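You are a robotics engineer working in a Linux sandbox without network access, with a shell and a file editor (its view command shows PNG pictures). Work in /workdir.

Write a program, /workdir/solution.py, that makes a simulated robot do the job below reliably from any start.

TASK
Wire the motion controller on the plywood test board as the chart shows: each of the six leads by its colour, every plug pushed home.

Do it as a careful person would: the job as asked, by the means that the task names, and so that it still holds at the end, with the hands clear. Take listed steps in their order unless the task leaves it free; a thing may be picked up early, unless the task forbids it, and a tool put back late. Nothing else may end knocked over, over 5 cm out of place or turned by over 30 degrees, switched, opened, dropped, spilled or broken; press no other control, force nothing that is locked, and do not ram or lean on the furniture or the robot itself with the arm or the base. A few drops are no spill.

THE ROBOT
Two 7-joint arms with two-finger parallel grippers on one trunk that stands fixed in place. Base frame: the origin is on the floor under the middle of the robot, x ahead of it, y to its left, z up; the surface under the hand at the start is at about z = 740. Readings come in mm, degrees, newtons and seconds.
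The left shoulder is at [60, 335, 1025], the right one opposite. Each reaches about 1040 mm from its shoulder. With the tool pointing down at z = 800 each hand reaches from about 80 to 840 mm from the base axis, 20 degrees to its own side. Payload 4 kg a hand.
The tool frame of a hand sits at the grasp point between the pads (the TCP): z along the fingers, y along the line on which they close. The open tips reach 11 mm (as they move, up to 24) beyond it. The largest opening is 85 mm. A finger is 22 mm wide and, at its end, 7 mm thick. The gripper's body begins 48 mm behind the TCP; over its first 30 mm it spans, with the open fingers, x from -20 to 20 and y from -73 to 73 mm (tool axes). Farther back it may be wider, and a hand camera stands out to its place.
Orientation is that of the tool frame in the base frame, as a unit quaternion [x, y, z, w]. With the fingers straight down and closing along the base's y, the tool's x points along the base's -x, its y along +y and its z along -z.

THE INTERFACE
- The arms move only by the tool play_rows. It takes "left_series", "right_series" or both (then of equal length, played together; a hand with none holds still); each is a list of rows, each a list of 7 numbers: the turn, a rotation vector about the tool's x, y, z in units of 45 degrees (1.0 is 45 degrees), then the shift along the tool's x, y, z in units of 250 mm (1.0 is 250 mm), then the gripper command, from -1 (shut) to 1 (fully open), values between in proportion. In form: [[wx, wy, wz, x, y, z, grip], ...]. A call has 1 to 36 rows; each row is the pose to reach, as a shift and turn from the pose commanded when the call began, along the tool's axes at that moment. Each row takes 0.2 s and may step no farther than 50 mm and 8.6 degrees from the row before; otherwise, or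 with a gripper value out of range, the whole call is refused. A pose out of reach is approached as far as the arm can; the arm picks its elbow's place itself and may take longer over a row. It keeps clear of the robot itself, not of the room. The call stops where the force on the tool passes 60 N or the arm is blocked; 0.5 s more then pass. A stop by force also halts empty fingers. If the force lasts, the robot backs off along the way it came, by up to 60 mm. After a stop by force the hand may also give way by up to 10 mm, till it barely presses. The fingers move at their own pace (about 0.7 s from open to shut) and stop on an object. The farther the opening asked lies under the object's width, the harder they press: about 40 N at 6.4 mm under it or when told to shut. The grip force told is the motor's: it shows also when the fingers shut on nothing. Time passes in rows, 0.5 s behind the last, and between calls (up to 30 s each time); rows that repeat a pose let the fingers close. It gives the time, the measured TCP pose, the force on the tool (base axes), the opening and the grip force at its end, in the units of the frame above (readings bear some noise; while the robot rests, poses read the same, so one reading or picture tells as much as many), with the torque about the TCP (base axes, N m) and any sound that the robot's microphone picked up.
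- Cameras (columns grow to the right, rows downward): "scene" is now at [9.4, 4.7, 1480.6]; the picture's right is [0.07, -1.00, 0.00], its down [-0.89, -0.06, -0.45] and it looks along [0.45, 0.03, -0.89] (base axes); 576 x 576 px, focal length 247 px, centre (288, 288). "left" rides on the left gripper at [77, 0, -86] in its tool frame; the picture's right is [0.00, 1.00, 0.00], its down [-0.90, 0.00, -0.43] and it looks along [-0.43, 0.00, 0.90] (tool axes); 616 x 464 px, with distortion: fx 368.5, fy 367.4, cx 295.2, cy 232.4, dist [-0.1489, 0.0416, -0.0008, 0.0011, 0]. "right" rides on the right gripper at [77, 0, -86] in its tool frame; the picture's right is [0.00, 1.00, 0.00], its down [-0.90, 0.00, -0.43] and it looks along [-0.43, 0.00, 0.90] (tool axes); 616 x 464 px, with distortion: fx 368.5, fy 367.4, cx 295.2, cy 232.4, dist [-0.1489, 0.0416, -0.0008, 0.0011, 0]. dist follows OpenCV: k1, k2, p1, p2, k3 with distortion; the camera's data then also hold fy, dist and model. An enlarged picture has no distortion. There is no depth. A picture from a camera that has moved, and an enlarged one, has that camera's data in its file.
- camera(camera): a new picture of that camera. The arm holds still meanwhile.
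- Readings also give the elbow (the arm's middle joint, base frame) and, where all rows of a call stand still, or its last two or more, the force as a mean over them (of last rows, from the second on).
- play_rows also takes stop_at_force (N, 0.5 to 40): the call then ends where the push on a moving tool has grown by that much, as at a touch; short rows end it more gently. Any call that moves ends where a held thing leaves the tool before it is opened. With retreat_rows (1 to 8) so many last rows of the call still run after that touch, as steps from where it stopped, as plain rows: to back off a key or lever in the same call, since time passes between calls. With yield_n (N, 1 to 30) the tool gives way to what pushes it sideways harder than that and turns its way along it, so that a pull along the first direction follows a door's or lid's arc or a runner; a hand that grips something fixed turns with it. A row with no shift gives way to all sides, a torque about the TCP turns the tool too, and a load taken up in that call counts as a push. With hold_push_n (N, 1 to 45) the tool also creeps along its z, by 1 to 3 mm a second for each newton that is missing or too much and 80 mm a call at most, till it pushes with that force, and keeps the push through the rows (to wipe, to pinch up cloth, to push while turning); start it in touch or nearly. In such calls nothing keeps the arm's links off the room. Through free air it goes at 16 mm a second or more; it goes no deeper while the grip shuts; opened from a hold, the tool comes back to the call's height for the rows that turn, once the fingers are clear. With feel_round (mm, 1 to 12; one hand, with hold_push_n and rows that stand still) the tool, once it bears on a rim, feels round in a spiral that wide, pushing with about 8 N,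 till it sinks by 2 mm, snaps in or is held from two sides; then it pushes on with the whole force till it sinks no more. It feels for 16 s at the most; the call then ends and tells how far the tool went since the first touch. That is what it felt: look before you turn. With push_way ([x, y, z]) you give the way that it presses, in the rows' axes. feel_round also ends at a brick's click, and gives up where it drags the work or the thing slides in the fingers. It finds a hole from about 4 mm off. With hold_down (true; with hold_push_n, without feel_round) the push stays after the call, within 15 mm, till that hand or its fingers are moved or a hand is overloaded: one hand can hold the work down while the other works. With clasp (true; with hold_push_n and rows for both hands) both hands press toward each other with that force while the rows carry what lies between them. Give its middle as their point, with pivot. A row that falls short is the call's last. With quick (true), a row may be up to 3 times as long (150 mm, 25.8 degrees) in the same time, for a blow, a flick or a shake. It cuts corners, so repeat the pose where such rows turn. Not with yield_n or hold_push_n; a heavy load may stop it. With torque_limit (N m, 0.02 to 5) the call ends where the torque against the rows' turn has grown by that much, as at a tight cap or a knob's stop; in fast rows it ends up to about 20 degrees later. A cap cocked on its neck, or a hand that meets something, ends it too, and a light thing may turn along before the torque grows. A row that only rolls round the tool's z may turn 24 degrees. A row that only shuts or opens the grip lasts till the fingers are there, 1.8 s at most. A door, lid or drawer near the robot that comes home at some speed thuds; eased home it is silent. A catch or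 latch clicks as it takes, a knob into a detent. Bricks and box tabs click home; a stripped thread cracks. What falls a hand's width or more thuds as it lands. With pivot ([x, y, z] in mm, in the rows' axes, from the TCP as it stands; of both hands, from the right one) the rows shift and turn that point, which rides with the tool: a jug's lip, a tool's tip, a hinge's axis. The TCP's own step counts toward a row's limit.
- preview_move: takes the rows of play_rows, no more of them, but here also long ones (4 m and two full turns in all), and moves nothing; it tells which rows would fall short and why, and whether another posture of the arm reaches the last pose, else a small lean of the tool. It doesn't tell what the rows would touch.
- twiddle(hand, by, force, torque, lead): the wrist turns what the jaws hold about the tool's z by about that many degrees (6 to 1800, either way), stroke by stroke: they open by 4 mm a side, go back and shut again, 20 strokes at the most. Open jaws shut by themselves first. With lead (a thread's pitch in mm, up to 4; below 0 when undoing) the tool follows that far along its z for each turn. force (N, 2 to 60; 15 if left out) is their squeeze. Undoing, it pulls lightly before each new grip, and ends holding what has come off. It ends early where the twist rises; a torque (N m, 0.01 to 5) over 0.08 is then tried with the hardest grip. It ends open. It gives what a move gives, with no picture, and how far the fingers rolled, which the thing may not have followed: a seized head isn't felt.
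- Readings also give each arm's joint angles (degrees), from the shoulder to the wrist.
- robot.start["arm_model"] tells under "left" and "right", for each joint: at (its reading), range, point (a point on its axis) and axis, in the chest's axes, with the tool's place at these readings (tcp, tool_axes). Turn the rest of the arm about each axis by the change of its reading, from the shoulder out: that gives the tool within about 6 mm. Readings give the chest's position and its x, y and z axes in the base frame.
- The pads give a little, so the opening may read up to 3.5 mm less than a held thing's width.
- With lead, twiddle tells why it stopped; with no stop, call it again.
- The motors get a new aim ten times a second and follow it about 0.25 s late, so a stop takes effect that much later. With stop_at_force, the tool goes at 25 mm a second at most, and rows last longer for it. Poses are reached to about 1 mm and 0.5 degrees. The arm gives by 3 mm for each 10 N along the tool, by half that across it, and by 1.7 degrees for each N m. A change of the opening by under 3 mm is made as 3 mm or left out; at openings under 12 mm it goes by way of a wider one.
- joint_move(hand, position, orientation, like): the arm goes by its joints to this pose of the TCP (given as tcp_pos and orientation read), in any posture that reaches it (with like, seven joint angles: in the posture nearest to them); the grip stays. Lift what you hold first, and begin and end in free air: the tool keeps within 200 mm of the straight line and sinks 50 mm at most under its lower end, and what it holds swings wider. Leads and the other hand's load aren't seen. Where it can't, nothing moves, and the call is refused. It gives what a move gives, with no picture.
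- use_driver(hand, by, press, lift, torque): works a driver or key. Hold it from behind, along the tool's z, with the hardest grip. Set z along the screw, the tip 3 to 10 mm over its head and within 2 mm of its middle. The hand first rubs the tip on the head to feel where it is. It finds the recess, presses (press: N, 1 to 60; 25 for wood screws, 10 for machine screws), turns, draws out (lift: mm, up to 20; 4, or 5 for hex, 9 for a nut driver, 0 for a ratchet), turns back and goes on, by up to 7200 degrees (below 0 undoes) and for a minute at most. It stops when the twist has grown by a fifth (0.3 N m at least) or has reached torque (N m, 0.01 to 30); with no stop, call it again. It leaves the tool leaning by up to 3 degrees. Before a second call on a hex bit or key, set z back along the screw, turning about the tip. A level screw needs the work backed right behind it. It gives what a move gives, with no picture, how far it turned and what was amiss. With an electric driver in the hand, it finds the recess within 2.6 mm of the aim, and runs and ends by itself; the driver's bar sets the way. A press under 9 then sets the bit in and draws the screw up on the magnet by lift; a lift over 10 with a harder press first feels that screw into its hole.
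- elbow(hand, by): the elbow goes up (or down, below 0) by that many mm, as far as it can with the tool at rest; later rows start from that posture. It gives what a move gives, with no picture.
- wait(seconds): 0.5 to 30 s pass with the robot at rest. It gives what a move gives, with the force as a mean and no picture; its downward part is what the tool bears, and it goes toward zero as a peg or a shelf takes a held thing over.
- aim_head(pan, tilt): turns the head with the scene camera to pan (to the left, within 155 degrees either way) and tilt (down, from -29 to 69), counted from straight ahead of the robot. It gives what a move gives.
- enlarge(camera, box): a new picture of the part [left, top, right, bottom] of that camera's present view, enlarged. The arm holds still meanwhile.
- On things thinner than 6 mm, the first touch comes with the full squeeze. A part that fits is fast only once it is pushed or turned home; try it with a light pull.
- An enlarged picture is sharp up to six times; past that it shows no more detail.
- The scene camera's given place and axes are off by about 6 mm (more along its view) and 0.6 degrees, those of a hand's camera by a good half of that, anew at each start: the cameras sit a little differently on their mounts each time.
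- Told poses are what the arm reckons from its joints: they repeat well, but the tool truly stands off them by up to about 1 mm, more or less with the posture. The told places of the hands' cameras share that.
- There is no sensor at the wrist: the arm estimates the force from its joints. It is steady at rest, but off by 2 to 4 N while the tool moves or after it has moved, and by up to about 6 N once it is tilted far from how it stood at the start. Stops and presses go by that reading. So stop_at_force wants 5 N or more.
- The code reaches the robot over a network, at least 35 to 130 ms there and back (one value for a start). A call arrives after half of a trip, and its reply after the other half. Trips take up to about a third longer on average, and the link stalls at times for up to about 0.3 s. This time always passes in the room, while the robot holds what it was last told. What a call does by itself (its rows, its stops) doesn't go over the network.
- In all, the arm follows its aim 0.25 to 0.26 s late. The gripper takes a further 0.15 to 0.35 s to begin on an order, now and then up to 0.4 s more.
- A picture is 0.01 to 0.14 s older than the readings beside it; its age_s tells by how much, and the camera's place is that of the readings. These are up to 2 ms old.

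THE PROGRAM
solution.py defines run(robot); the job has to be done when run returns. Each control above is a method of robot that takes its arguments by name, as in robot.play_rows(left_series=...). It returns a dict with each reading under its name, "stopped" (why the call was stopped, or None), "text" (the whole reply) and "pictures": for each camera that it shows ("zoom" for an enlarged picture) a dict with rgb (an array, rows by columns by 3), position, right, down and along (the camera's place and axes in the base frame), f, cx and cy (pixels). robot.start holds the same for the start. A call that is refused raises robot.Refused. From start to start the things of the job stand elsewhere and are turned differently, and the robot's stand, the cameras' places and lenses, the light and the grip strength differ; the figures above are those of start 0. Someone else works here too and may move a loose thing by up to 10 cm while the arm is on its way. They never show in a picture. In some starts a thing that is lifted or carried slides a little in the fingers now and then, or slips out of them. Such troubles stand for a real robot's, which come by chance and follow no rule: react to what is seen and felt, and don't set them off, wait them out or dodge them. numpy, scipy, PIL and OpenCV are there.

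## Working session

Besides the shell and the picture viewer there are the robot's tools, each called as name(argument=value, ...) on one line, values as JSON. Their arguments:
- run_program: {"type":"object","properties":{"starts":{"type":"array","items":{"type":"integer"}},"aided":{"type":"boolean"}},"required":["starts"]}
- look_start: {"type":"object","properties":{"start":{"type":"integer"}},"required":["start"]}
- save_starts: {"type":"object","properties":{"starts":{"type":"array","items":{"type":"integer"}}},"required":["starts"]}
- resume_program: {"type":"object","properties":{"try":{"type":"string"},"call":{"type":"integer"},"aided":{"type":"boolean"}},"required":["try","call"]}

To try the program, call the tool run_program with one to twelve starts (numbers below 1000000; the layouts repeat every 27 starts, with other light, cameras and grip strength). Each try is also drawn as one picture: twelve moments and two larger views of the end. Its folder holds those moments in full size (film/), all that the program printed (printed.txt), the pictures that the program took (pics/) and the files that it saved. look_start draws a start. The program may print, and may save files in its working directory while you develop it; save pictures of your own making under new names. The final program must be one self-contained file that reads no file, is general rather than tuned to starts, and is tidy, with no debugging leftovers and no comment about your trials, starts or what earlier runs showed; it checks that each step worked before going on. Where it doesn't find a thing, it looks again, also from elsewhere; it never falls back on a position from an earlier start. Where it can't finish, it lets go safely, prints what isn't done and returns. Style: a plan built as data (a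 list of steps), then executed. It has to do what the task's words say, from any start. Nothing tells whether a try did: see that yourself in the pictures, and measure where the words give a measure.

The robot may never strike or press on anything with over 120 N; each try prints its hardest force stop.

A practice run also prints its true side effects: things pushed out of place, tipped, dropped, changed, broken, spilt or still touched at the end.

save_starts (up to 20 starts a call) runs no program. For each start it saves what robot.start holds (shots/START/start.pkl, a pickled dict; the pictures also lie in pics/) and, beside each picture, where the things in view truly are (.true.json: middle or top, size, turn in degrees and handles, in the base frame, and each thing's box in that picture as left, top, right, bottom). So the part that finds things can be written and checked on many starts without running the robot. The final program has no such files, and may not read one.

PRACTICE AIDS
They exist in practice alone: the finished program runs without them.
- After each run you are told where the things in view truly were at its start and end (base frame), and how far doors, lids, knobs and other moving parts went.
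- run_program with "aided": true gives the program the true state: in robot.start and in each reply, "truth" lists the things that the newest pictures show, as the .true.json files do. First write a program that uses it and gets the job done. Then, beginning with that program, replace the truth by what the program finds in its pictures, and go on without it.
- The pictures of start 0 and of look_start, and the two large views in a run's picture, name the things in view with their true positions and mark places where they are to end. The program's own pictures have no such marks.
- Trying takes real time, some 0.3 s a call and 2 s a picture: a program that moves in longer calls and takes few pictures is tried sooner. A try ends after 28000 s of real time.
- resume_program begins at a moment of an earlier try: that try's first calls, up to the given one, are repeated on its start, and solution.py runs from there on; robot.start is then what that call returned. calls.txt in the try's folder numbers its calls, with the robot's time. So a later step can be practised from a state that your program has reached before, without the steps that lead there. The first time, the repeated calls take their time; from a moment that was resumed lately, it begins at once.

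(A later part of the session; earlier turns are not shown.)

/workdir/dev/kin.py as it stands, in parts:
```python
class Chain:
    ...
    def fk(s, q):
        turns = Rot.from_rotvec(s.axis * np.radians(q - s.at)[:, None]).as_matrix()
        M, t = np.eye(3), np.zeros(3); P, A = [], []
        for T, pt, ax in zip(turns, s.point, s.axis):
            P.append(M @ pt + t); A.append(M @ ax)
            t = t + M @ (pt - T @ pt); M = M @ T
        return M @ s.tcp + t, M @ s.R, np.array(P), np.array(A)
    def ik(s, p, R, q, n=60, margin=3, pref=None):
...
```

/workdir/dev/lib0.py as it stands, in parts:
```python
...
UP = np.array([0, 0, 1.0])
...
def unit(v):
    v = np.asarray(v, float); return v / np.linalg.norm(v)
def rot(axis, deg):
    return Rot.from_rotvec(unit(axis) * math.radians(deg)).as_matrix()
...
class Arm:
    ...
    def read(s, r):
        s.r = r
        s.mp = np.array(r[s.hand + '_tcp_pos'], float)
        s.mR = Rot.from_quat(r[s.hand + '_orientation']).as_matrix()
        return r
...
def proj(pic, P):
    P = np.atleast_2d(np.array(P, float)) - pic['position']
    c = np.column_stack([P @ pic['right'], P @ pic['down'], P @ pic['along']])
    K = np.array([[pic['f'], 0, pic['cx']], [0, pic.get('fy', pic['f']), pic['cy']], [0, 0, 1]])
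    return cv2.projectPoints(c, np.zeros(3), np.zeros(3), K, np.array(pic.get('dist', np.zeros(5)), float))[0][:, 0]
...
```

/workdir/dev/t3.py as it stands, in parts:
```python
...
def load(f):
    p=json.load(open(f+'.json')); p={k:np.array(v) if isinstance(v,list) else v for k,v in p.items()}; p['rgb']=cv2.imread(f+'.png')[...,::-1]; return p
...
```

```bash
cd /workdir; python3 - <<'EOF'
import pickle,json,numpy as np
s=pickle.load(open('shots/0/start.pkl','rb'))
print({k:(v if k not in('pictures','text','arm_model') else '...') for k,v in s.items()})
print(s['arm_model']['right'])
print(open('shots/0/pics/000_scene.true.json').read()[:1500])
for i in range(27):
    s=pickle.load(open(f'shots/{i}/start.pkl','rb'))
    print(i,np.round(s['left_tcp_pos']),np.round(s['right_tcp_pos']),np.round(s['left_joint angles']),np.round(s['right_joint angles']),s['chest position'],s['head pan, tilt'])
EOF
ls out | head -50; cat dev/t4.py | head -60
```

```text
{'stopped': None, 'text': '...', 'time_s': 0.0, 'left_tcp_pos': [519.0, 161.3, 1031.8], 'left_orientation': [0.002, 1.0, 0.001, 0.001], 'left_ft_force': [0.0, 0.0, 0.0], 'left_wrist_torque': [0.0, 0.0, 0.0], 'left_grip_width': 85.1, 'left_grasp_force': 0.0, 'left_joint angles': [-3.0, 30.7, -39.8, 75.1, 19.4, 80.9, 144.3], 'left_elbow': [269.9, 348.3, 1389.0], 'right_tcp_pos': [429.1, -165.4, 1075.7], 'right_orientation': [0.0, 1.0, 0.0, 0.0], 'right_ft_force': [0.0, 0.0, 0.0], 'right_wrist_torque': [0.0, 0.0, 0.0], 'right_grip_width': 85.1, 'right_grasp_force': 0.1, 'right_joint angles': [-8.6, 17.8, -44.7, 85.2, 12.5, 82.1, 143.5], 'right_elbow': [182.0, -356.0, 1427.1], 'chest position': [-0.1, 0.0, 1024.6], 'chest axes': [[1.0, 0.0, 0.0], [0.0, 1.0, 0.0], [0.0, 0.0, 1.0]], 'head pan, tilt': [4.2, 63.2], 'pictures': '...',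 'arm_model': '...'}
{'at': [-8.57, 17.85, -44.65, 85.15, 12.54, 82.12, 143.55], 'range': [[-175.0, 175.0], [-126.0, 126.0], [-175.0, 175.0], [2.0, 145.0], [-175.0, 175.0], [-117.0, 117.0], [-175.0, 175.0]], 'point': [[60.0, -330.0, -128.4], [59.2, -335.3, 0.0], [122.0, -351.2, 200.3], [182.2, -355.7, 401.9], [344.8, -228.0, 374.8], [429.2, -165.6, 360.3], [429.1, -165.4, 192.8]], 'axis': [[0.0, 0.0, 1.0], [0.1491, 0.9888, 0.0], [-0.303, 0.0457, -0.9519], [-0.5555, 0.8031, 0.2154], [-0.7972, -0.588, 0.1367], [-0.5936, 0.8048, 0.0003], [-0.0001, -0.0005, 1.0]], 'slides': [False, False, False, False, False, False, False], 'tcp': [429.1, -165.3, 50.8], 'tool_axes': [[-1.0, 0.0007, -0.0001], [0.0007, 1.0, 0.0005], [0.0001, 0.0005, -1.0]]}
{"time_s": 0.0, "things": [{"name": "red lead", "centre": [602.0, -369.0, 743.0], "corners": [[620.0, -438.0, 742.0], [617.0, -286.0, 747.0], [577.0, -289.0, 747.0], [591.0, -436.0, 742.0]], "top_z": 747.0, "box": [375, 237, 417, 248]}, {"name": "red plug", "centre": [575.0, -267.0, 747.0], "size": [15.0, 14.0, 48.0], "yaw": -83.0, "tilt": 90, "foot_top_z": [740.0, 755.0], "box": [363, 243, 377, 249]}, {"name": "red plug", "centre": [615.0, -264.0, 747.0], "size": [15.0, 14.0, 48.0], "yaw": -76.0, "tilt": 90, "foot_top_z": [740.0, 755.0], "box": [362, 235, 375, 240]}, {"name": "green lead", "centre": [656.0, 414.0, 743.0], "corners": [[690.0, 338.0, 747.0], [662.0, 478.0, 742.0], [631.0, 476.0, 742.0], [651.0, 331.0, 747.0]], "top_z": 747.0, "box": [173, 213, 212, 226]}, {"name": "green plug", "centre": [654.0, 309.0, 747.0], "size": [15.0, 14.0, 48.0], "yaw": -74.0, "tilt": 90, "foot_top_z": [740.0, 755.0], "box": [212, 218, 225, 223]}, {"name": "green plug", "centre": [694.0, 317.0, 747.0], "size": [15.0, 14.0, 48.0], "yaw": -72.0, "tilt":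 90, "foot_top_z": [740.0, 755.0], "box": [212, 210, 225, 216]}, {"name": "blue lead", "centre": [420.0, -217.0, 743.0], "corners": [[469.0, -149.0, 747.0], [432.0, -134.0, 747.0], [380.0, -273.0, 742.0], [410.0, -285.0, 742.0]], "top_z": 747.0, "box": [335, 269, 381, 296]}, {"name": "blue plug", "centre": [440.0, -114.0, 747.0], "size": [15.0, 14.0, 48.0], "yaw": -109.0, "tilt": 90, "foot_top_z": [740.0, 755.0], "box": [322, 271, 335, 279
0 [ 519.  161. 1032.] [ 429. -165. 1076.] [ -3.  31. -40.  75.  19.  81. 144.] [ -9.  18. -45.  85.  12.  82. 144.] [-0.1, 0.0, 1024.6] [4.2, 63.2]
1 [ 443.  122. 1048.] [ 502. -207. 1048.] [ -2.  24. -45.  84.  17.  80. 136.] [-15.  28. -50.  79.  21.  82. 146.] [-0.1, -0.1, 1024.8] [-2.8, 55.8]
2 [ 492.  230. 1012.] [ 444. -119. 1104.] [-22.  30. -55.  87.  25.  76. 145.] [  8.  20. -32.  74.  10.  88. 142.] [-0.1, 0.1, 1024.6] [12.2, 47.4]
3 [ 527.  133. 1015.] [ 466. -340. 1026.] [  2.  33. -38.  74.  20.  80. 142.] [  47.   25.   71.   95.  -24.   78. -152.] [-0.2, 0.2, 1024.7] [-0.6, 48.2]
4 [ 527.  262. 1014.] [ 510. -186. 1036.] [-29.  42. -73.  80.  40.  86. 138.] [-10.  30. -48.  78.  22.  81. 144.] [-0.0, -0.1, 1024.8] [11.8, 61.1]
5 [ 479.  257. 1024.] [ 433. -155. 1099.] [-18.  22. -40.  89.  14.  74. 156.] [ -1.  17. -36.  80.  10.  86. 145.] [0.1, 0.0, 1024.7] [9.0, 59.6]
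6 [ 500.  210. 1057.] [ 427. -170. 1084.] [ -3.  23. -28.  78.  10.  81. 156.] [-10.  17. -45.  84.  12.  83. 144.] [0.1, 0.1, 1024.7] [3.1, 54.2]
7 [ 490.  234. 1007.] [ 486. -244. 1071.] [-10.  23. -33.  88.  13.  72. 156.] [-29.  31. -68.  80.  28.  88. 143.] [0.1, -0.0, 1024.9] [6.8, 54.9]
8 [ 474.  265. 1084.] [ 508. -192. 1029.] [-32.  26. -65.  81.  24.  88. 148.] [-11.  30. -46.  80.  21.  80. 145.] [0.0, -0.0, 1024.7] [9.0, 56.5]
9 [ 479.  257. 1056.] [ 438. -138. 1051.] [-22.  22. -47.  84.  16.  80. 155.] [  1.  20. -37.  85.  12.  78. 142.] [-0.0, -0.1, 1024.8] [6.2, 49.0]
10 [ 460.  289. 1071.] [ 501. -210. 1047.] [-40.  26. -69.  86.  24.  85. 150.] [-18.  30. -56.  79.  25.  83. 143.] [0.1, -0.2, 1024.7] [11.6, 59.1]
11 [ 482.  252. 1017.] [ 438. -140. 1104.] [-15.  22. -36.  89.  13.  73. 157.] [  6.  18. -30.  78.   9.  87. 145.] [0.1, -0.1, 1024.8] [9.7, 55.1]
12 [ 462.  287. 1100.] [ 451.  -88. 1095.] [136. -46.  74.  84.  46. 105. 128.] [ 16.  22. -25.  72.   9.  88. 141.] [0.0, 0.2, 1024.8] [8.0, 51.9]
13 [ 475.  263. 1009.] [ 418. -191. 1104.] [ -8.  19. -24.  92.   8.  70. 163.] [-17.  15. -51.  84.  12.  86. 147.] [0.0, -0.1, 1024.8] [11.2, 55.5]
14 [ 426.  173. 1064.] [ 480. -255. 1060.] [ -6.  16. -38.  88.  10.  79. 147.] [-34.  34. -77.  83.  33.  88. 138.] [-0.1, -0.2, 1024.8] [4.9, 59.5]
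15 [ 494.  226. 1019.] [ 437. -145. 1062.] [-13.  25. -40.  86.  16.  75. 152.] [ -3.  20. -42.  85.  13.  80. 141.] [0.0, -0.1, 1024.8] [6.9, 57.3]
16 [ 452.  303. 1040.] [ 440. -134. 1058.] [-46.  38. -89.  92.  38.  88. 136.] [  0.  21. -39.  84.  13.  80. 140.] [0.1, 0.1, 1024.6] [13.2, 44.5]
17 [ 488.  239. 1015.] [ 506. -198. 1014.] [-24.  29. -56.  88.  24.  76. 146.] [-14.  31. -51.  82.  24.  78. 143.] [0.1, -0.0, 1024.9] [2.4, 56.3]
18 [ 426.  174. 1090.] [ 483. -249. 1052.] [ -1.  14. -31.  84.   7.  84. 150.] [-32.  34. -74.  84.  33.  87. 139.] [-0.0, 0.1, 1024.7] [2.5, 50.1]
19 [ 446.  113. 1075.] [ 528. -270. 1001.] [ 10.  21. -28.  78.  10.  83. 142.] [-25.  34. -54.  82.  28.  78. 149.] [-0.1, -0.1, 1025.0] [0.5, 51.2]
20 [ 528.  129. 1016.] [ 462. -286. 1072.] [  2.  33. -37.  73.  19.  80. 142.] [-42.  33. -81.  85.  32.  89. 142.] [0.0, 0.1, 1024.8] [2.5, 54.2]
21 [ 478.  257. 1057.] [ 442. -125. 1062.] [-23.  22. -48.  84.  17.  81. 154.] [  1.  22. -40.  82.  14.  81. 139.] [-0.0, -0.0, 1024.7] [7.7, 62.2]
22 [ 456.  296. 1080.] [ 518. -162. 1011.] [-42.  25. -70.  85.  24.  86. 152.] [ -3.  31. -40.  78.  20.  78. 144.] [-0.1, 0.1, 1024.8] [14.3, 42.7]
23 [ 461.  288. 1032.] [ 443. -122. 1067.] [-40.  29. -70.  91.  28.  79. 147.] [  3.  22. -38.  81.  13.  82. 140.] [0.3, -0.0, 1024.9] [12.4, 53.7]
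24 [505. 200. 998.] [ 423. -182. 1090.] [ -8.  28. -38.  85.  18.  73. 148.] [-13.  16. -47.  85.  12.  84. 146.] [0.1, 0.2, 1024.7] [4.7, 54.8]
25 [ 443.  125. 1080.] [ 474. -265. 1038.] [  2.  21. -38.  79.  13.  84. 140.] [-35.  33. -73.  88.  31.  83. 141.] [0.0, 0.1, 1024.8] [2.7, 52.5]
26 [ 512.  184. 1022.] [ 429. -166. 1086.] [ -6.  29. -38.  80.  18.  78. 147.] [ -9.  18. -45.  84.  12.  84. 144.] [0.0, 0.1, 1024.9] [2.3, 55.6]
a.png
b.png
ba.pkl
scenes0.png
scenes1.png
scenes2.png
exec(open('dev/lib0.py').read()); exec(open('dev/kin.py').read());exec(open('dev/util.py').read())
d=pickle.load(open('shots/0/start.pkl','rb'))
K={h:Chain(d,h) for h in ['left','right']}
def follow(h,q,p,R,n=30):
    p0,R0,_,_=K[h].fk(np.array(q,float)); rv=Rot.from_matrix(R0.T@R).as_rotvec()
    for i in range(1,n+1):
        q,e=K[h].ik(p0+(p-p0)*i/n,R0@Rot.from_rotvec(rv*i/n).as_matrix(),q,margin=0)
    return q
data=[('right',K['right'].at,[-89.8, 7.8, -92.2, 105.9, 8.0, 74.5, 175.4]),
('right',K['right'].at,[4.1,49.5,-35.8,91.3,24.2,58.2,133.2]),
('right',[4.1,49.5,-35.8,91.3,24.2,58.2,133.2],[62,33.8,36.4,134.2,64.5,-13.9,95.8]),
('right',[62,33.8,36.4,134.2,64.5,-13.9,95.8],[-33.2,16.3,-57.8,104.6,14.8,67.2,150.5]),
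('right',[-33.2,16.3,-57.8,104.6,14.8,67.2,150.5],[-46,39.6,-81.2,127.6,43.2,26,171.7]),
('left',K['left'].at,[-0.2,47.7,-35,95,24.4,56.5,136.7]),
('left',[-0.2,47.7,-35,95,24.4,56.5,136.7],[-58.1,74.2,-71,141.1,-32.3,-20.6,116.6]),
('left',[-57.4,89,-62.1,138.8,-21.7,-26.4,121.9],[-109.8,18.3,-113.8,110.3,-37.9,52.2,77.6]),
('left',[-27.3,74.5,-2.6,63,-55.8,79.8,138.7],[21.3,39.3,31.1,91.7,-52.1,67.3,-58.2])]
for h,a,b in data:
    p,R,P,_=K[h].fk(np.array(b,float)); q=follow(h,a,p,R)
    print(h,'from',np.array(a),'\n   real',np.array(b),P[3],'\n   pred',q,K[h].fk(q)[2][3])
for s in range(27):
    d=pickle.load(open(f'shots/{s}/start.pkl','rb')); pic=d['pictures']['scene']
    X,Y=np.meshgrid(np.arange(100,1100,2.),np.arange(-800,800,2.),indexing='ij')
    def ortho(z):
        uv=proj(pic,np.c_[X.ravel(),Y.ravel(),np.full(X.size,z)]).reshape(*X.shape,2).astype('f4'); return cv2.remap(pic['rgb'],uv[...,0],uv[...,1],1).astype(float)
    o=ortho(740); m=(o[...,2]>1.25*o[...,0])&(o[...,2]>o[...,1]*1.05)
    n,l,st,_=cv2.connectedComponentsWithStats(cv2.morphologyEx(m.astype('u1'),cv2.MORPH_OPEN,np.ones((5,5)))); m=l==1+np.argmax(st[1:,4])
    rows=[(X[i,0],Y[0,np.argmax(m[i])]) for i in range(90,250,5) if m[i].any()]
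    a=np.array(rows); fit=np.polyfit(a[:,0]-400,a[:,1],1)
    front=[X[np.argmax(m[:,j]),0] for j in (300,400,500)]
    o=ortho(782); t=(o[...,1]>1.3*o[...,0])&(o[...,1]>o[...,2]*0.97)&(o[...,2]>1.2*o[...,0])&(abs(Y)<350)&(X<700)
    n,l,st,_=cv2.connectedComponentsWithStats(cv2.morphologyEx(t.astype('u1'),cv2.MORPH_OPEN,np.ones((3,3)))); t=l==1+np.argmax(st[1:,4])
    r=cv2.minAreaRect(np.c_[X[t],Y[t]].astype('f4'))
    print(s,'wall@400',round(fit[1]),'slope',round(math.degrees(fit[0]),1),'front',front,'ctl',np.array(r[0]),np.array(r[1]),round(r[2],1),'elbowR',d['right_elbow'],'head',d['head pan, tilt'])
```

```bash
cd /workdir; cat > dev/sim1.py <<'EOF'
exec(open('dev/lib0.py').read()); exec(open('dev/kin.py').read())
np.set_printoptions(precision=0, suppress=True, linewidth=200)
d=pickle.load(open('shots/0/start.pkl','rb'))
K={h:Chain(d,h) for h in ['left','right']}
def lean(u,deg):
    u=unit(u); a=math.radians(deg); z=-u*math.sin(a)-UP*math.cos(a); x=u*math.cos(a)-UP*math.sin(a)
    return np.column_stack([x,np.cross(z,x),z])
class S:
    def __init__(s,h,q): s.h=h; s.q=np.array(q,float); s.log=[]
    def go(s,tag,p,R,n=None):
        p0,R0,_,_=K[s.h].fk(s.q); p=np.array(p,float); rv=Rot.from_matrix(R0.T@R).as_rotvec()
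        n=max(2,int(np.linalg.norm(p-p0)/30),int(np.linalg.norm(rv)/.12)); Q=[s.q];E=[];ee=0
        for i in range(1,n+1):
            s.q,e=K[s.h].ik(p0+(p-p0)*i/n,R0@Rot.from_rotvec(rv*i/n).as_matrix(),s.q,margin=0); Q.append(s.q); ee=max(ee,e); E.append(K[s.h].fk(s.q)[2][3])
        Q=np.array(Q); E=np.array(E); m=np.minimum(Q-K[s.h].lo,K[s.h].hi-Q).min(0)
        print(f'{s.h[0]} {tag:10s} q',s.q,'elbow',E[-1],'miny %.0f minz %.0f'%(E[:,1].min(),E[:,2].min()),'margin %.0f j%d'%(m.min(),m.argmin()+1),'step %.0f'%np.abs(np.diff(Q,axis=0)).max(),'ERR %.2f'%ee if ee else '')
def top(h,p,R,q):
    q,_=K[h].ik(np.array(p,float),R,q)
    best=q
    for it in range(200):
        c=[K[h].ik(np.array(p,float),R,best+np.random.randn(7)*4) for _ in range(2)]
        for q2,e in c:
            if not e and K[h].fk(q2)[2][3][2]>K[h].fk(best)[2][3][2]: best=q2
    return best
X=np.array([1.,0,0]);Y=np.array([0,1.,0])
if __name__=='__main__':
  for Bx,By in [(545,-30),(625,138),(625,-30),(545,138)]:
    print('=====',Bx,By)
    B=np.array([Bx,By,782.]); St=np.array([Bx-160,By*0.6,0])
    parkR=np.array([400,By-330,1120.]); parkL=np.array([400,By+330,1120.])
    q=top('right',parkR,lean(-Y,0),[0,20,0,85,0,80,90]); print(q)
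    R=S('right',q)
    R.go('pick',[Bx+60,By-280,765],lean(-Y,0))
    R.go('lift',[Bx-30,By-280,1130],lean(-Y,0))
    R.go('yaw',[St[0],By-280,1130],lean(X,0))
    R.go('hold',St+[0,-60,1100],lean(Y,0))
    R.go('lay',St+[0,-120,775],lean(Y,0))
    R.go('up',St+[0,-200,900],lean(X,0))
    R.go('up',St+[0,-200,900],lean(-Y,0))
    R.go('take',St+[-60,0,820],lean(-X,35))
    R.go('X',B+[0,105,50],lean(-X,35))
    R.go('POWER',B+[0,-105,30],lean(-X,35))
    R.go('park',parkR,lean(-Y,0))
    R.go('take',St+[-60,0,820],lean(-X,35))
    R.go('hold',St+[-90,0,1100],lean(-X,-20))
    R.go('X',B+[0,105,50],lean(-X,35))
    R.go('park',parkR,lean(-Y,0))
    q=top('left',parkL,lean(Y,0),[0,20,0,85,0,80,-90]); print(q)
    L=S('left',q)
    L.go('pick',[Bx+60,By+280,765],lean(Y,0))
    L.go('lift',[Bx-30,By+280,1130],lean(Y,0))
    L.go('yaw',[St[0],By+280,1130],lean(X,0))
    L.go('hold',St+[0,60,1100],lean(-Y,0))
    L.go('lay',St+[0,120,775],lean(-Y,0))
    L.go('up',St+[0,200,900],lean(X,0))
    L.go('take',St+[0,60,820],lean(Y,35))
    L.go('ZM',B+[110,146,80],lean(Y,35))
    L.go('PLATE',B+[104,-148,30],lean(rot(UP,30)@Y,35))
    L.go('park',parkL,lean(Y,0))
    L.go('take',St+[0,60,820],lean(Y,35))
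    L.go('hold',St+[0,90,1100],lean(Y,-20))
    L.go('YM',B+[110,30,80],lean(Y,35))
    L.go('park',parkL,lean(Y,0))
EOF
python3 dev/sim1.py
```

```text
===== 545 -30
[  7.   3.  13.  89.  -1.  87. -84.]
r pick       q [  7.  50.   9.  85. -10.  46. -84.] elbow [ 381. -295. 1294.] miny -330 minz 1294 margin 30 j6 step 5 
r lift       q [ 10.  20.  13.  67.  -4.  94. -89.] elbow [ 201. -310. 1420.] miny -310 minz 1314 margin 23 j6 step 5 
r yaw        q [ 5.  2.  1. 90. -0. 89. -3.] elbow [  72. -334. 1445.] miny -334 minz 1424 margin 23 j6 step 7 
r hold       q [ 23.  15. -20.  80.   5.  86.  48.] elbow [ 158. -294. 1432.] miny -334 minz 1432 margin 28 j6 step 4 
r lay        q [ 22.  36. -11. 119.  15.  26.  45.] elbow [ 290. -242. 1366.] miny -296 minz 1366 margin 26 j4 step 5 
r up         q [ 28.  16.  11. 118.  -4.  46. -14.] elbow [ 168. -279. 1428.] miny -279 minz 1373 margin 25 j4 step 6 
r up         q [ 44.  17.  31. 119. -12.  47. -95.] elbow [ 158. -246. 1425.] miny -277 minz 1425 margin 26 j4 step 6 
r take       q [ 123.   63.   80.  131.  -78.   31. -175.] elbow [-136.   -6. 1210.] miny -246 minz 1210 margin 0 j7 step 24 
r X          q [  92.   86.   98.   95.  -88.   63. -175.] elbow [  56.   90. 1050.] miny 11 minz 1050 margin 0 j7 step 11 ERR 0.01
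r POWER      q [  81.   83.   95.  124. -107.   66. -131.] elbow [ 139.   81. 1068.] miny 81 minz 1054 margin 0 j7 step 8 
r park       q [ 60.  34. 112.  91. -32. 101. -41.] elbow [ 194. -130. 1370.] miny -130 minz 1098 margin 16 j6 step 12 
r take       q [ 113.  113.  130.  131.  -90.  100. -171.] elbow [-75.  32. 857.] miny -108 minz 857 margin 4 j7 step 16 
r hold       q [  90.   43.   99.   83.  -45.  117. -175.] elbow [  71.  -41. 1331.] miny -41 minz 920 margin 0 j6 step 9 ERR 0.14
r X          q [  92.   86.   98.   95.  -88.   63. -175.] elbow [  56.   90. 1050.] miny -29 minz 1050 margin 0 j6 step 7 ERR 0.01
r park       q [ 64.  26. 105.  91. -25.  96. -50.] elbow [ 156. -165. 1400.] miny -165 minz 1075 margin 0 j7 step 12 
[ 17.   3.  13.  89.  -1.  87. -94.]
l pick       q [ 14.  51.  10.  84. -10.  47. -90.] elbow [ 377.  259. 1291.] miny 259 minz 1291 margin 30 j6 step 5 
l lift       q [ 18.  21.  13.  66.  -5.  94. -96.] elbow [ 204.  290. 1418.] miny 260 minz 1311 margin 23 j6 step 5 
l yaw        q [ 14.   3.  -0.  88.   0.  89. -14.] elbow [  81.  330. 1445.] miny 293 minz 1422 margin 23 j6 step 6 
l hold       q [ 28.  18. -19.  76.   6.  87.  43.] elbow [ 175.  275. 1426.] miny 275 minz 1426 margin 28 j6 step 5 
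l lay        q [ 26.  37. -12. 115.  15.  29.  41.] elbow [ 291.  222. 1359.] miny 222 minz 1359 margin 30 j4 step 6 
l up         q [ 33.  18.  11. 116.  -5.  47. -19.] elbow [ 171.  264. 1425.] miny 226 minz 1367 margin 28 j4 step 6 
l take       q [ 18.  35.  -1. 126. -80.  33. -34.] elbow [ 289.  260. 1370.] miny 250 minz 1370 margin 19 j4 step 10 
l ZM         q [ 10.  52.  13.  71. -50.  67. -67.] elbow [ 389.  279. 1282.] miny 263 minz 1282 margin 19 j4 step 8 
l PLATE      q [  45.   59.   21.   68.  -60.   34. -113.] elbow [ 320.   78. 1240.] miny 78 minz 1240 margin 50 j6 step 8 
l park       q [ 42.   3.  41.  90.  -2.  87. -92.] elbow [  86.  315. 1444.] miny 89 minz 1262 margin 30 j6 step 4 
l take       q [ 30.  35.  16. 127. -83.  42. -32.] elbow [ 273.  212. 1367.] miny 212 minz 1367 margin 18 j4 step 10 
l hold       q [  72.   27.   41.   70.   -0.  100. -123.] elbow [ 128.  147. 1397.] miny 147 minz 1393 margin 17 j6 step 21 
l YM         q [ 22.  55.  17.  66. -55.  64. -76.] elbow [ 381.  207. 1267.] miny 149 minz 1267 margin 17 j6 step 5 
l park       q [ 38.   3.  35.  90.  -2.  87. -92.] elbow [  86.  318. 1444.] miny 209 minz 1290 margin 30 j6 step 4 
===== 625 138
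[  28.    7.    8.   85.   -1.   88. -111.]
r pick       q [  20.   63.    8.   55.   -8.   63. -103.] elbow [ 414. -209. 1218.] miny -301 minz 1218 margin 29 j6 step 6 
r lift       q [  22.   39.    9.   35.   -6.  106. -107.] elbow [ 308. -235. 1351.] miny -235 minz 1239 margin 11 j6 step 6 
r yaw        q [ 18.  19. -10.  69.   3.  93. -27.] elbow [ 189. -292. 1423.] miny -292 minz 1360 margin 11 j6 step 6 
r hold       q [ 28.  35. -28.  52.  16.  97.  39.] elbow [ 272. -222. 1372.] miny -289 minz 1372 margin 20 j6 step 5 
r lay        q [ 22.  47. -22.  94.  24.  43.  34.] elbow [ 347. -220. 1312.] miny -241 minz 1312 margin 20 j6 step 7 
r up         q [ 26.  29.  -2.  97.   1.  54. -28.] elbow [ 244. -245. 1393.] miny -245 minz 1320 margin 48 j4 step 5 
r up         q [  42.   29.   21.   98.  -13.   55. -106.] elbow [ 219. -194. 1390.] miny -241 minz 1390 margin 47 j4 step 6 
r take       q [ 113.   94.  106.  111.  -92.   71. -175.] elbow [-95.  60. 990.] miny -191 minz 990 margin 0 j7 step 33 ERR 0.19
r X          q [  92.   74.   76.   68.  -78.   43. -175.] elbow [  53.   76. 1135.] miny 64 minz 1048 margin 0 j7 step 11 ERR 1.01
r POWER      q [  80.   73.   77.   90.  -79.   43. -170.] elbow [ 144.   66. 1139.] miny 66 minz 1138 margin 0 j7 step 4 
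r park       q [ 84.  19.  87.  87. -19.  92. -88.] elbow [  86. -186. 1419.] miny -186 minz 1176 margin 5 j7 step 12 
r take       q [ 112.   97.  110.  111.  -94.   77. -175.] elbow [-83.  61. 964.] miny -176 minz 964 margin 0 j7 step 29 ERR 0.20
r hold       q [  81.   50.   96.   70.  -62.  117. -175.] elbow [ 124.  -10. 1290.] miny -10 minz 1016 margin 0 j6 step 21 ERR 0.37
r X          q [  92.   74.   77.   68.  -78.   43. -175.] elbow [  53.   76. 1134.] miny 11 minz 1103 margin 0 j6 step 17 ERR 1.01
r park       q [ 84.  19.  87.  87. -19.  92. -88.] elbow [  86. -186. 1419.] miny -186 minz 1162 margin 0 j7 step 9 
[-17.   7.   6.  85.  -1.  88. -67.]
l pick       q [ -6.  59.   4.  62.  -4.  59. -80.] elbow [ 420.  376. 1238.] miny 355 minz 1238 margin 29 j6 step 5 
l lift       q [ -8.  34.   5.  44.  -3. 102. -79.] elbow [ 292.  366. 1374.] miny 366 minz 1259 margin 15 j6 step 5 
l yaw        q [-22.  14. -13.  75.   3.  91.   9.] elbow [ 154.  373. 1432.] miny 367 minz 1381 margin 15 j6 step 7 
l hold       q [  1.  22. -36.  73.  13.  89.  54.] elbow [ 215.  333. 1416.] miny 333 minz 1416 margin 26 j6 step 4 
l lay        q [  1.  42. -24. 110.  29.  35.  46.] elbow [ 337.  333. 1341.] miny 333 minz 1341 margin 28 j6 step 5 
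l up         q [  2.  24.  -6. 106.   3.  50.  -9.] elbow [ 228.  329. 1410.] miny 329 minz 1348 margin 35 j4 step 5 
l take       q [ -5.  39.  -9. 114. -52.  38. -47.] elbow [ 323.  359. 1352.] miny 328 minz 1352 margin 31 j4 step 6 
l ZM         q [-10.  66.   3.  39. -37.  85. -72.] elbow [ 437.  404. 1197.] miny 361 minz 1197 margin 31 j4 step 12 
l PLATE      q [  20.   58.    6.   69.  -50.   37. -102.] elbow [ 395.  211. 1250.] miny 211 minz 1215 margin 32 j6 step 7 
l park       q [ -1.   7.  25.  86.  -3.  88. -64.] elbow [ 114.  337. 1442.] miny 221 minz 1271 margin 29 j6 step 4 
l take       q [  2.  39.   0. 114. -58.  43. -42.] elbow [ 322.  328. 1354.] miny 325 minz 1354 margin 29 j6 step 5 
l hold       q [  48.   24.   25.   70.    8.   96. -114.] elbow [ 182.  203. 1407.] miny 203 minz 1379 margin 21 j6 step 13 
l YM         q [  0.  63.   6.  45. -41.  77. -77.] elbow [ 436.  333. 1213.] miny 207 minz 1213 margin 21 j6 step 7 
l park       q [ -3.   7.  22.  86.  -3.  88. -65.] elbow [ 113.  339. 1442.] miny 334 minz 1243 margin 29 j6 step 6 
===== 625 -30
[  7.   3.  13.  89.  -1.  87. -84.]
r pick       q [  6.  59.  10.  64. -10.  58. -86.] elbow [ 419. -297. 1242.] miny -330 minz 1242 margin 30 j6 step 5 
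r lift       q [  7.  33.  12.  47.  -7. 101. -88.] elbow [ 287. -307. 1378.] miny -307 minz 1262 margin 16 j6 step 5 
r yaw        q [-1. 13. -5. 77.  1. 91. -4.] elbow [ 152. -337. 1435.] miny -337 minz 1386 margin 16 j6 step 7 
r hold       q [ 16.  25. -27.  67.  11.  90.  49.] elbow [ 230. -287. 1407.] miny -335 minz 1407 margin 26 j6 step 4 
r lay        q [ 13.  42. -19. 105.  21.  36.  46.] elbow [ 336. -273. 1337.] miny -295 minz 1337 margin 27 j6 step 6 
r up         q [ 17.  25.   3. 104.  -1.  51. -14.] elbow [ 229. -283. 1407.] miny -283 minz 1345 margin 39 j4 step 5 
r up         q [ 33.  26.  25. 105. -14.  52. -92.] elbow [ 217. -233. 1403.] miny -280 minz 1403 margin 40 j4 step 6 
r take       q [ 100.   48.   58.  125.  -68.   10. -175.] elbow [  11.  -17. 1302.] miny -231 minz 1302 margin 0 j7 step 11 
r X          q [  82.   84.   95.   84.  -88.   60. -175.] elbow [ 133.   83. 1061.] miny -2 minz 1061 margin 0 j7 step 14 ERR 0.03
r POWER      q [  72.   81.   91.  111. -106.   62. -134.] elbow [ 203.   62. 1081.] miny 62 minz 1065 margin 0 j7 step 7 
r park       q [ 59.  34. 112.  91. -32. 102. -41.] elbow [ 194. -130. 1370.] miny -130 minz 1106 margin 15 j6 step 10 
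r take       q [ 106.  103.  117.  126.  -95.   86. -164.] elbow [-36.  68. 924.] miny -109 minz 924 margin 11 j7 step 14 
r hold       q [  76.   44.   90.   73.  -48.  117. -175.] elbow [ 142.  -45. 1324.] miny -45 minz 982 margin 0 j6 step 10 ERR 0.17
r X          q [  82.   84.   95.   84.  -88.   60. -175.] elbow [ 133.   83. 1061.] miny -34 minz 1061 margin 0 j6 step 10 ERR 0.03
r park       q [ 63.  27. 106.  91. -26.  97. -49.] elbow [ 160. -159. 1396.] miny -159 minz 1085 margin 0 j7 step 12 
[ 19.   3.  15.  89.  -1.  87. -94.]
l pick       q [ 13.  60.  12.  62. -12.  59. -90.] elbow [ 416.  256. 1237.] miny 256 minz 1237 margin 30 j6 step 5 
l lift       q [ 14.  34.  15.  45.  -8. 102. -94.] elbow [ 289.  277. 1374.] miny 257 minz 1258 margin 15 j6 step 5 
l yaw        q [  9.  14.  -3.  75.   1.  91. -12.] elbow [ 158.  320. 1434.] miny 280 minz 1381 margin 15 j6 step 6 
l hold       q [ 23.  28. -23.  63.  11.  92.  47.] elbow [ 240.  261. 1399.] miny 261 minz 1399 margin 25 j6 step 5 
l lay        q [ 18.  43. -17. 102.  19.  38.  44.] elbow [ 334.  245. 1332.] miny 245 minz 1332 margin 25 j6 step 6 
l up         q [ 24.  26.   5. 102.  -3.  52. -17.] elbow [ 230.  261. 1403.] miny 247 minz 1340 margin 42 j4 step 5 
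l take       q [ 14.  40.  -2. 112. -64.  37. -50.] elbow [ 322.  271. 1349.] miny 255 minz 1349 margin 33 j4 step 7 
l ZM         q [  6.  64.  10.  45. -46.  76. -79.] elbow [ 435.  293. 1211.] miny 270 minz 1211 margin 33 j4 step 11 
l PLATE      q [  38.   68.   21.   45.  -51.   44. -125.] elbow [ 371.   93. 1179.] miny 93 minz 1179 margin 41 j6 step 8 
l park       q [ 36.   3.  34.  90.  -2.  87. -92.] elbow [  86.  319. 1444.] miny 101 minz 1208 margin 30 j6 step 6 
l take       q [ 23.  40.  11. 112. -70.  44. -46.] elbow [ 311.  231. 1347.] miny 231 minz 1347 margin 30 j6 step 7 
l hold       q [  60.   36.   39.   55.   -3.  104. -115.] elbow [ 192.  120. 1364.] miny 120 minz 1364 margin 13 j6 step 16 
l YM         q [ 17.  67.  15.  37. -50.  75. -88.] elbow [ 433.  224. 1189.] miny 124 minz 1189 margin 13 j6 step 6 
l park       q [ 34.   3.  32.  90.  -2.  87. -92.] elbow [  87.  320. 1444.] miny 223 minz 1223 margin 30 j6 step 8 
===== 545 138
[  28.    7.    7.   85.   -1.   88. -111.]
r pick       q [  22.   53.    6.   77.   -6.   50. -104.] elbow [ 374. -208. 1277.] miny -302 minz 1277 margin 29 j6 step 4 
r lift       q [  27.   25.    8.   59.   -3.   96. -110.] elbow [ 223. -254. 1405.] miny -254 minz 1297 margin 21 j6 step 5 
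r yaw        q [ 22.   9.  -9.  82.   1.  90. -31.] elbow [ 120. -311. 1441.] miny -311 minz 1409 margin 21 j6 step 6 
r hold       q [ 31.  26. -27.  66.  11.  90.  34.] elbow [ 215. -242. 1406.] miny -308 minz 1406 margin 27 j6 step 5 
r lay        q [ 29.  41. -19. 107.  22.  35.  28.] elbow [ 305. -200. 1341.] miny -249 minz 1341 margin 27 j6 step 6 
r up         q [ 34.  21.   2. 110.  -1.  49. -32.] elbow [ 188. -248. 1417.] miny -248 minz 1349 margin 35 j4 step 5 
r up         q [  51.   22.   24.  111.  -11.   50. -111.] elbow [ 165. -210. 1414.] miny -246 minz 1414 margin 34 j4 step 6 
r take       q [ 127.   86.   98.  118.  -85.   62. -175.] elbow [-182.   14. 1047.] miny -208 minz 958 margin 0 j7 step 52 ERR 0.25
r X          q [ 104.   76.   83.   77.  -81.   47. -175.] elbow [ -32.   70. 1117.] miny 34 minz 1023 margin 0 j7 step 9 ERR 1.02
r POWER      q [  91.   75.   83.  102.  -84.   46. -168.] elbow [  62.   79. 1124.] miny 70 minz 1119 margin 0 j7 step 4 
r park       q [ 85.  23.  93.  87. -23.  94. -83.] elbow [  88. -159. 1408.] miny -159 minz 1161 margin 7 j7 step 13 
r take       q [ 127.   84.   96.  118.  -85.   59. -175.] elbow [-184.   11. 1063.] miny -147 minz 1051 margin 0 j7 step 13 ERR 0.28
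r hold       q [  93.   49.  101.   80.  -59.  117. -175.] elbow [  58.  -10. 1298.] miny -10 minz 1087 margin 0 j6 step 13 ERR 0.35
r X          q [ 105.   88.  102.   78.  -97.   63. -175.] elbow [ -34.   80. 1034.] miny 10 minz 1009 margin 0 j6 step 19 ERR 1.04
r park       q [ 80.  39. 111.  87. -37. 105. -65.] elbow [ 122.  -69. 1349.] miny -69 minz 1053 margin 0 j7 step 9 
[-15.   7.   9.  85.  -1.  88. -66.]
l pick       q [ -6.  51.   5.  83.  -6.  46. -76.] elbow [ 382.  371. 1292.] miny 352 minz 1292 margin 29 j6 step 5 
l lift       q [ -7.  21.   7.  65.  -3.  94. -77.] elbow [ 208.  353. 1418.] miny 353 minz 1311 margin 23 j6 step 5 
l yaw        q [-18.   3.  -3.  88.   0.  89.  15.] elbow [  80.  342. 1445.] miny 342 minz 1421 margin 23 j6 step 7 
l hold       q [  7.  10. -28.  86.   5.  84.  55.] elbow [ 132.  328. 1439.] miny 328 minz 1439 margin 28 j6 step 3 
l lay        q [ 10.  35. -15. 124.  22.  24.  47.] elbow [ 296.  295. 1371.] miny 295 minz 1371 margin 21 j4 step 6 
l up         q [ 11.  15.   3. 120.  -1.  45.  -7.] elbow [ 165.  316. 1432.] miny 299 minz 1378 margin 21 j4 step 5 
l take       q [ -1.  34.  -4. 129. -67.  36. -29.] elbow [ 294.  340. 1374.] miny 311 minz 1374 margin 16 j4 step 8 
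l ZM         q [ -8.  54.   9.  67. -43.  75. -58.] elbow [ 395.  383. 1274.] miny 343 minz 1274 margin 16 j4 step 8 
l PLATE      q [ 24.  50.   7.  88. -65.  29. -86.] elbow [ 355.  202. 1296.] miny 202 minz 1284 margin 42 j6 step 6 
l park       q [  7.   7.  34.  86.  -4.  88. -63.] elbow [ 118.  330. 1441.] miny 210 minz 1313 margin 29 j6 step 4 
l take       q [  8.  34.   9. 130. -71.  43. -26.] elbow [ 293.  302. 1374.] miny 302 minz 1374 margin 15 j4 step 9 
l hold       q [  58.   15.   26.   84.   10.   94. -123.] elbow [ 125.  239. 1430.] miny 239 minz 1402 margin 15 j4 step 19 
l YM         q [  3.  52.  10.  71. -47.  68. -64.] elbow [ 391.  315. 1284.] miny 236 minz 1284 margin 23 j6 step 6 
l park       q [  2.   7.  29.  86.  -3.  88. -64.] elbow [ 116.  334. 1442.] miny 316 minz 1305 margin 29 j6 step 4 
```

```bash
cd /workdir; cat > dev/sim2.py <<'EOF'
__name__='x'
exec(open('dev/sim1.py').read())
for Bx,By in [(545,-30),(625,138),(625,-30),(545,138)]:
    print('=====',Bx,By)
    B=np.array([Bx,By,782.]); St=np.array([Bx-160,By*0.6,0])
    parkR=np.array([400,By-330,1120.])
    q=top('right',parkR,lean(Y,0),[0,20,0,85,0,80,90]); print(q)
    R=S('right',q)
    R.go('hold',St+[0,-60,1100],lean(Y,0))
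    R.go('lay',St+[0,-120,775],lean(Y,0))
    R.go('up',St+[0,-200,900],lean(Y,0))
    R.go('take',St+[-60,0,820],lean(-X,35))
    R.go('X',B+[0,105,50],lean(-X,35))
    R.go('POWER',B+[0,-105,30],lean(-X,35))
    R.go('park',parkR,lean(Y,0))
    R.go('take',St+[-60,0,820],lean(-X,35))
    R.go('hold',St+[-90,0,1100],lean(-X,-10))
    R.go('X',B+[0,105,50],lean(-X,35))
    R.go('park',parkR,lean(Y,0))
EOF
python3 dev/sim2.py
```

```text
===== 545 -30
[ 9.  3. 15. 89. -1. 87. 96.]
r hold       q [35. 14. -3. 81.  1. 86. 52.] elbow [ 143. -277. 1434.] miny -331 minz 1434 margin 30 j6 step 6 
r lay        q [ 30.  35.  -1. 119.   2.  25.  58.] elbow [ 274. -215. 1368.] miny -278 minz 1368 margin 26 j4 step 6 
r up         q [ 17.  16.  -3. 118.   1.  46.  70.] elbow [ 175. -301. 1428.] miny -301 minz 1388 margin 25 j4 step 6 
r take       q [ 78.  34.   5. 130.  80.  31.  31.] elbow [ 114. -103. 1375.] miny -292 minz 1375 margin 15 j4 step 7 
r X          q [51. 45. -2. 93. 60. 34. 78.] elbow [ 251.  -99. 1320.] miny -101 minz 1320 margin 15 j4 step 7 
r POWER      q [ 37.  37.   7. 123. 124.  17.  26.] elbow [ 265. -180. 1360.] miny -180 minz 1329 margin 22 j4 step 18 
r park       q [ 63.  29. 107.  91. 152. -98. -47.] elbow [ 168. -151. 1390.] miny -158 minz 1351 margin 19 j6 step 31 
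r take       q [122.  60.  77. 131. 104. -27.   3.] elbow [-126.  -12. 1229.] miny -130 minz 1229 margin 13 j4 step 9 
r hold       q [  96.   32.   86.   81.  145. -105.  -15.] elbow [  47. -102. 1378.] miny -102 minz 1260 margin 12 j6 step 13 
r X          q [ 90.  67.  73.  94. 115. -38.  -4.] elbow [  69.   59. 1184.] miny -89 minz 1184 margin 12 j6 step 6 
r park       q [ 61.  31. 109.  91. 151. -99. -45.] elbow [ 177. -143. 1383.] miny -143 minz 1197 margin 18 j6 step 5 
===== 625 138
[28.  7.  8. 85. -1. 88. 69.]
r hold       q [42. 32.  3. 53. -2. 95. 50.] elbow [ 229. -183. 1381.] miny -297 minz 1381 margin 22 j6 step 7 
r lay        q [37. 45.  2. 95. -2. 40. 56.] elbow [ 299. -156. 1324.] miny -190 minz 1324 margin 22 j6 step 7 
r up         q [29. 29.  2. 97. -1. 54. 64.] elbow [ 239. -236. 1393.] miny -236 minz 1345 margin 48 j4 step 4 
r take       q [ 75.  42.  11. 107.  57.  30.  63.] elbow [ 138.  -61. 1339.] miny -224 minz 1339 margin 38 j4 step 5 
r X          q [ 54.  69.  -5.  39.  40.  58. 107.] elbow [ 293.  -15. 1178.] miny -57 minz 1178 margin 37 j4 step 12 
r POWER      q [46. 49.  5. 88. 52. 25. 92.] elbow [ 285. -103. 1298.] miny -103 minz 1207 margin 37 j4 step 11 
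r park       q [25.  7.  4. 85. -1. 88. 69.] elbow [ 110. -312. 1442.] miny -312 minz 1318 margin 29 j6 step 5 
r take       q [ 67.  41.  -1. 106.  65.  36.  57.] elbow [ 173.  -75. 1340.] miny -307 minz 1340 margin 29 j6 step 7 
r hold       q [ 36.  38. -30.  48.   9. 103. 120.] elbow [ 269. -185. 1359.] miny -199 minz 1359 margin 14 j6 step 15 
r X          q [ 54.  69.  -8.  39.  43.  58. 106.] elbow [ 297.  -17. 1177.] miny -175 minz 1177 margin 14 j6 step 4 
r park       q [22.  7. -0. 85.  0. 88. 68.] elbow [ 111. -316. 1442.] miny -316 minz 1207 margin 29 j6 step 6 
===== 625 -30
[ 6.  3. 13. 89. -1. 87. 96.]
r hold       q [32. 23. -0. 68.  0. 89. 58.] elbow [ 201. -249. 1413.] miny -330 minz 1413 margin 28 j6 step 5 
r lay        q [ 25.  40.   0. 106.  -0.  34.  65.] elbow [ 309. -219. 1345.] miny -252 minz 1345 margin 28 j6 step 6 
r up         q [ 15.  25.  -1. 104.   0.  51.  74.] elbow [ 231. -290. 1407.] miny -290 minz 1365 margin 39 j4 step 5 
r take       q [ 77.  36.  21. 125.  80.  18.  42.] elbow [ 122.  -86. 1362.] miny -280 minz 1362 margin 20 j4 step 10 
r X          q [45. 50. -2. 81. 52. 34. 94.] elbow [ 293. -104. 1293.] miny -104 minz 1293 margin 20 j4 step 9 
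r POWER      q [ 47.  45.  31. 110.  70.  -5.  78.] elbow [ 266. -115. 1322.] miny -141 minz 1303 margin 35 j4 step 11 
r park       q [-11.   4.  -6.  89.   0.  87.  95.] elbow [  86. -341. 1444.] miny -341 minz 1358 margin 30 j6 step 22 
r take       q [ 48.  37. -18. 123.  89.  41.  37.] elbow [ 232. -145. 1361.] miny -338 minz 1361 margin 21 j4 step 9 
r hold       q [ 16.  29. -44.  66.  12.  97. 124.] elbow [ 257. -281. 1393.] miny -288 minz 1385 margin 20 j6 step 20 
r X          q [ 39.  52. -14.  80.  63.  40.  88.] elbow [ 320. -129. 1288.] miny -276 minz 1288 margin 20 j6 step 6 
r park       q [-12.   4.  -8.  89.   1.  87.  95.] elbow [  86. -341. 1444.] miny -341 minz 1307 margin 30 j6 step 4 
===== 545 138
[27.  7.  6. 85. -1. 88. 69.]
r hold       q [46. 23. -2. 67.  1. 90. 42.] elbow [ 178. -214. 1411.] miny -303 minz 1411 margin 27 j6 step 5 
r lay        q [ 41.  40.  -1. 108.   1.  33.  47.] elbow [ 265. -158. 1349.] miny -218 minz 1349 margin 27 j6 step 6 
r up         q [ 31.  21.  -2. 110.   1.  49.  56.] elbow [ 193. -255. 1417.] miny -255 minz 1370 margin 35 j4 step 5 
r take       q [ 79.  40.   2. 111.  61.  38.  50.] elbow [ 115.  -67. 1348.] miny -242 minz 1348 margin 34 j4 step 5 
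r X          q [59. 62. -8. 55. 47. 55. 93.] elbow [ 257.  -17. 1225.] miny -62 minz 1225 margin 34 j4 step 9 
r POWER      q [ 54.  45.   6. 101.  64.  24.  72.] elbow [ 240.  -95. 1323.] miny -95 minz 1247 margin 44 j4 step 9 
r park       q [23.  7.  1. 85. -0. 88. 68.] elbow [ 111. -315. 1442.] miny -315 minz 1343 margin 29 j6 step 8 
r take       q [ 72.  40.  -9. 111.  67.  44.  45.] elbow [ 150.  -74. 1346.] miny -312 minz 1346 margin 29 j6 step 6 
r hold       q [ 37.  31. -35.  62.   8.  96. 112.] elbow [ 233. -209. 1389.] miny -214 minz 1368 margin 21 j6 step 13 
r X          q [ 58.  62. -10.  55.  49.  56.  93.] elbow [ 262.  -19. 1224.] miny -199 minz 1224 margin 21 j6 step 4 
r park       q [19.  7. -3. 85.  0. 88. 68.] elbow [ 112. -318. 1442.] miny -318 minz 1247 margin 29 j6 step 4 
```

```bash
cd /workdir; cat > dev/t5.py <<'EOF'
exec(open('dev/lib0.py').read())
import json
np.set_printoptions(precision=2, suppress=True, linewidth=200)
def ortho(pic,z,X,Y):
    uv=proj(pic,np.c_[X.ravel(),Y.ravel(),np.full(X.size,z)]).reshape(*X.shape,2).astype('f4'); return cv2.remap(pic['rgb'],uv[...,0],uv[...,1],1).astype('f4')
X,Y=np.meshgrid(np.arange(300,900,2.),np.arange(-400,500,2.),indexing='ij')
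out={}; rel={}
tiles=[]
for s in range(27):
    d=pickle.load(open(f'shots/{s}/start.pkl','rb')); pic=d['pictures']['scene']
    o=ortho(pic,782,X,Y); L=np.log(o+3)
    tab=np.median(L[(X<480)&(Y>-200)&(Y<300)],0)
    r=L-tab; ch=np.dstack([r[...,0]-r[...,1],r[...,2]-r[...,1]])
    teal=np.exp(-((ch-[-0.22,-0.3])**2).sum(2)/(2*.13**2)); wood=np.exp(-((ch-[0.5,-0.65])**2).sum(2)/(2*.2**2))
    k=np.zeros((81,181),'f4'); k[25:56,30:151]=1; k/=k.sum()
    k2=np.zeros((81,181),'f4'); k2[57:66,15:166]=1; k2[20:56,12:26]=1; k2[20:56,155:169]=1; k2/=k2.sum()
    sc=cv2.filter2D(teal.astype('f4'),-1,k)+cv2.filter2D(wood.astype('f4'),-1,k2)
    i,j=np.unravel_index(sc.argmax(),sc.shape); c=np.array([X[i,j],Y[i,j]])
    print(s,c,round(sc.max(),2),'table',np.exp(tab),'teal',np.median(ch[i-10:i+10,j-50:j+50].reshape(-1,2),0),'wood',np.median(ch[i+18:i+25,j-50:j+50].reshape(-1,2),0))
    out[s]=c
    for t in json.load(open(f'shots/{s}/pics/000_scene.true.json'))['things']:
        if 'plug' in t['name']: rel.setdefault(t['name'],[]).append(np.array(t['centre'][:2])-c-[18,0])
        elif t['name']=='black lead': rel.setdefault(t['name'],[]).append(np.array(t['corners'][0][:2])-c-[18,0])
for k,v in rel.items(): print(k,np.min(v,0),np.max(v,0))
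pickle.dump(out,open('out/ctl.pkl','wb'))
EOF
python3 dev/t5.py
```

```text
0 [542.  38.] 1.11 table [ 87. 109. 132.] teal [-0.15 -0.22] wood [ 0.33 -0.42]
1 [596.  30.] 1.12 table [ 70.  90. 110.] teal [-0.17 -0.23] wood [ 0.31 -0.43]
2 [548. 138.] 1.12 table [ 84. 103. 113.] teal [-0.17 -0.22] wood [ 0.34 -0.45]
3 [560. -28.] 1.12 table [ 89. 103. 112.] teal [-0.15 -0.22] wood [ 0.34 -0.46]
4 [540. 124.] 1.03 table [117. 137. 148.] teal [-0.15 -0.22] wood [ 0.3 -0.4]
5 [532.  70.] 1.04 table [ 91. 111. 128.] teal [-0.17 -0.22] wood [ 0.3  -0.41]
6 [534.  24.] 1.09 table [ 78.  97. 115.] teal [-0.15 -0.21] wood [ 0.34 -0.43]
7 [540.  22.] 1.13 table [ 95. 118. 136.] teal [-0.17 -0.23] wood [ 0.32 -0.44]
8 [548.  76.] 1.14 table [ 83. 103. 121.] teal [-0.16 -0.22] wood [ 0.33 -0.45]
9 [562. 124.] 1.1 table [ 86. 109. 127.] teal [-0.15 -0.21] wood [ 0.34 -0.44]
10 [552. 114.] 1.17 table [101. 114. 123.] teal [-0.16 -0.22] wood [ 0.32 -0.46]
11 [552. 122.] 1.14 table [ 89. 105. 116.] teal [-0.16 -0.23] wood [ 0.31 -0.43]
12 [604. 126.] 1.02 table [ 78.  98. 121.] teal [-0.15 -0.22] wood [ 0.3  -0.39]
13 [594. 120.] 1.12 table [ 78.  95. 103.] teal [-0.15 -0.22] wood [ 0.32 -0.41]
14 [554.  26.] 1.0 table [113. 138. 161.] teal [-0.16 -0.21] wood [ 0.33 -0.4 ]
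15 [600. 130.] 1.09 table [ 87. 103. 122.] teal [-0.16 -0.22] wood [ 0.3  -0.41]
16 [604. 122.] 0.96 table [115. 142. 167.] teal [-0.16 -0.2 ] wood [ 0.3  -0.38]
17 [586.  26.] 1.02 table [ 88. 111. 133.] teal [-0.16 -0.22] wood [ 0.28 -0.38]
18 [598.  80.] 1.01 table [ 90. 106. 120.] teal [-0.15 -0.21] wood [ 0.3  -0.39]
19 [558. -30.] 1.09 table [ 91. 107. 123.] teal [-0.15 -0.22] wood [ 0.31 -0.43]
20 [548.  26.] 1.19 table [ 79.  98. 119.] teal [-0.17 -0.23] wood [ 0.33 -0.45]
21 [532.  70.] 1.26 table [ 77.  98. 113.] teal [-0.17 -0.24] wood [ 0.36 -0.48]
22 [606. 118.] 1.11 table [ 76.  93. 106.] teal [-0.17 -0.22] wood [ 0.3  -0.43]
23 [558. 130.] 1.06 table [ 96. 118. 137.] teal [-0.15 -0.23] wood [ 0.31 -0.42]
24 [546.  18.] 1.13 table [ 99. 114. 124.] teal [-0.15 -0.23] wood [ 0.3  -0.44]
25 [596.  20.] 1.12 table [ 82.  97. 109.] teal [-0.16 -0.23] wood [ 0.31 -0.42]
26 [540.  26.] 1.11 table [ 80.  94. 106.] teal [-0.16 -0.22] wood [ 0.32 -0.42]
red plug [   3. -305.] [ 108. -217.]
green plug [ 66. 206.] [264. 309.]
blue plug [-183. -286.] [  -8. -105.]
yellow plug [-202.  109.] [-20. 294.]
white plug [  37. -310.] [ 250. -182.]
black lead [ 24. 244.] [155. 449.]
```

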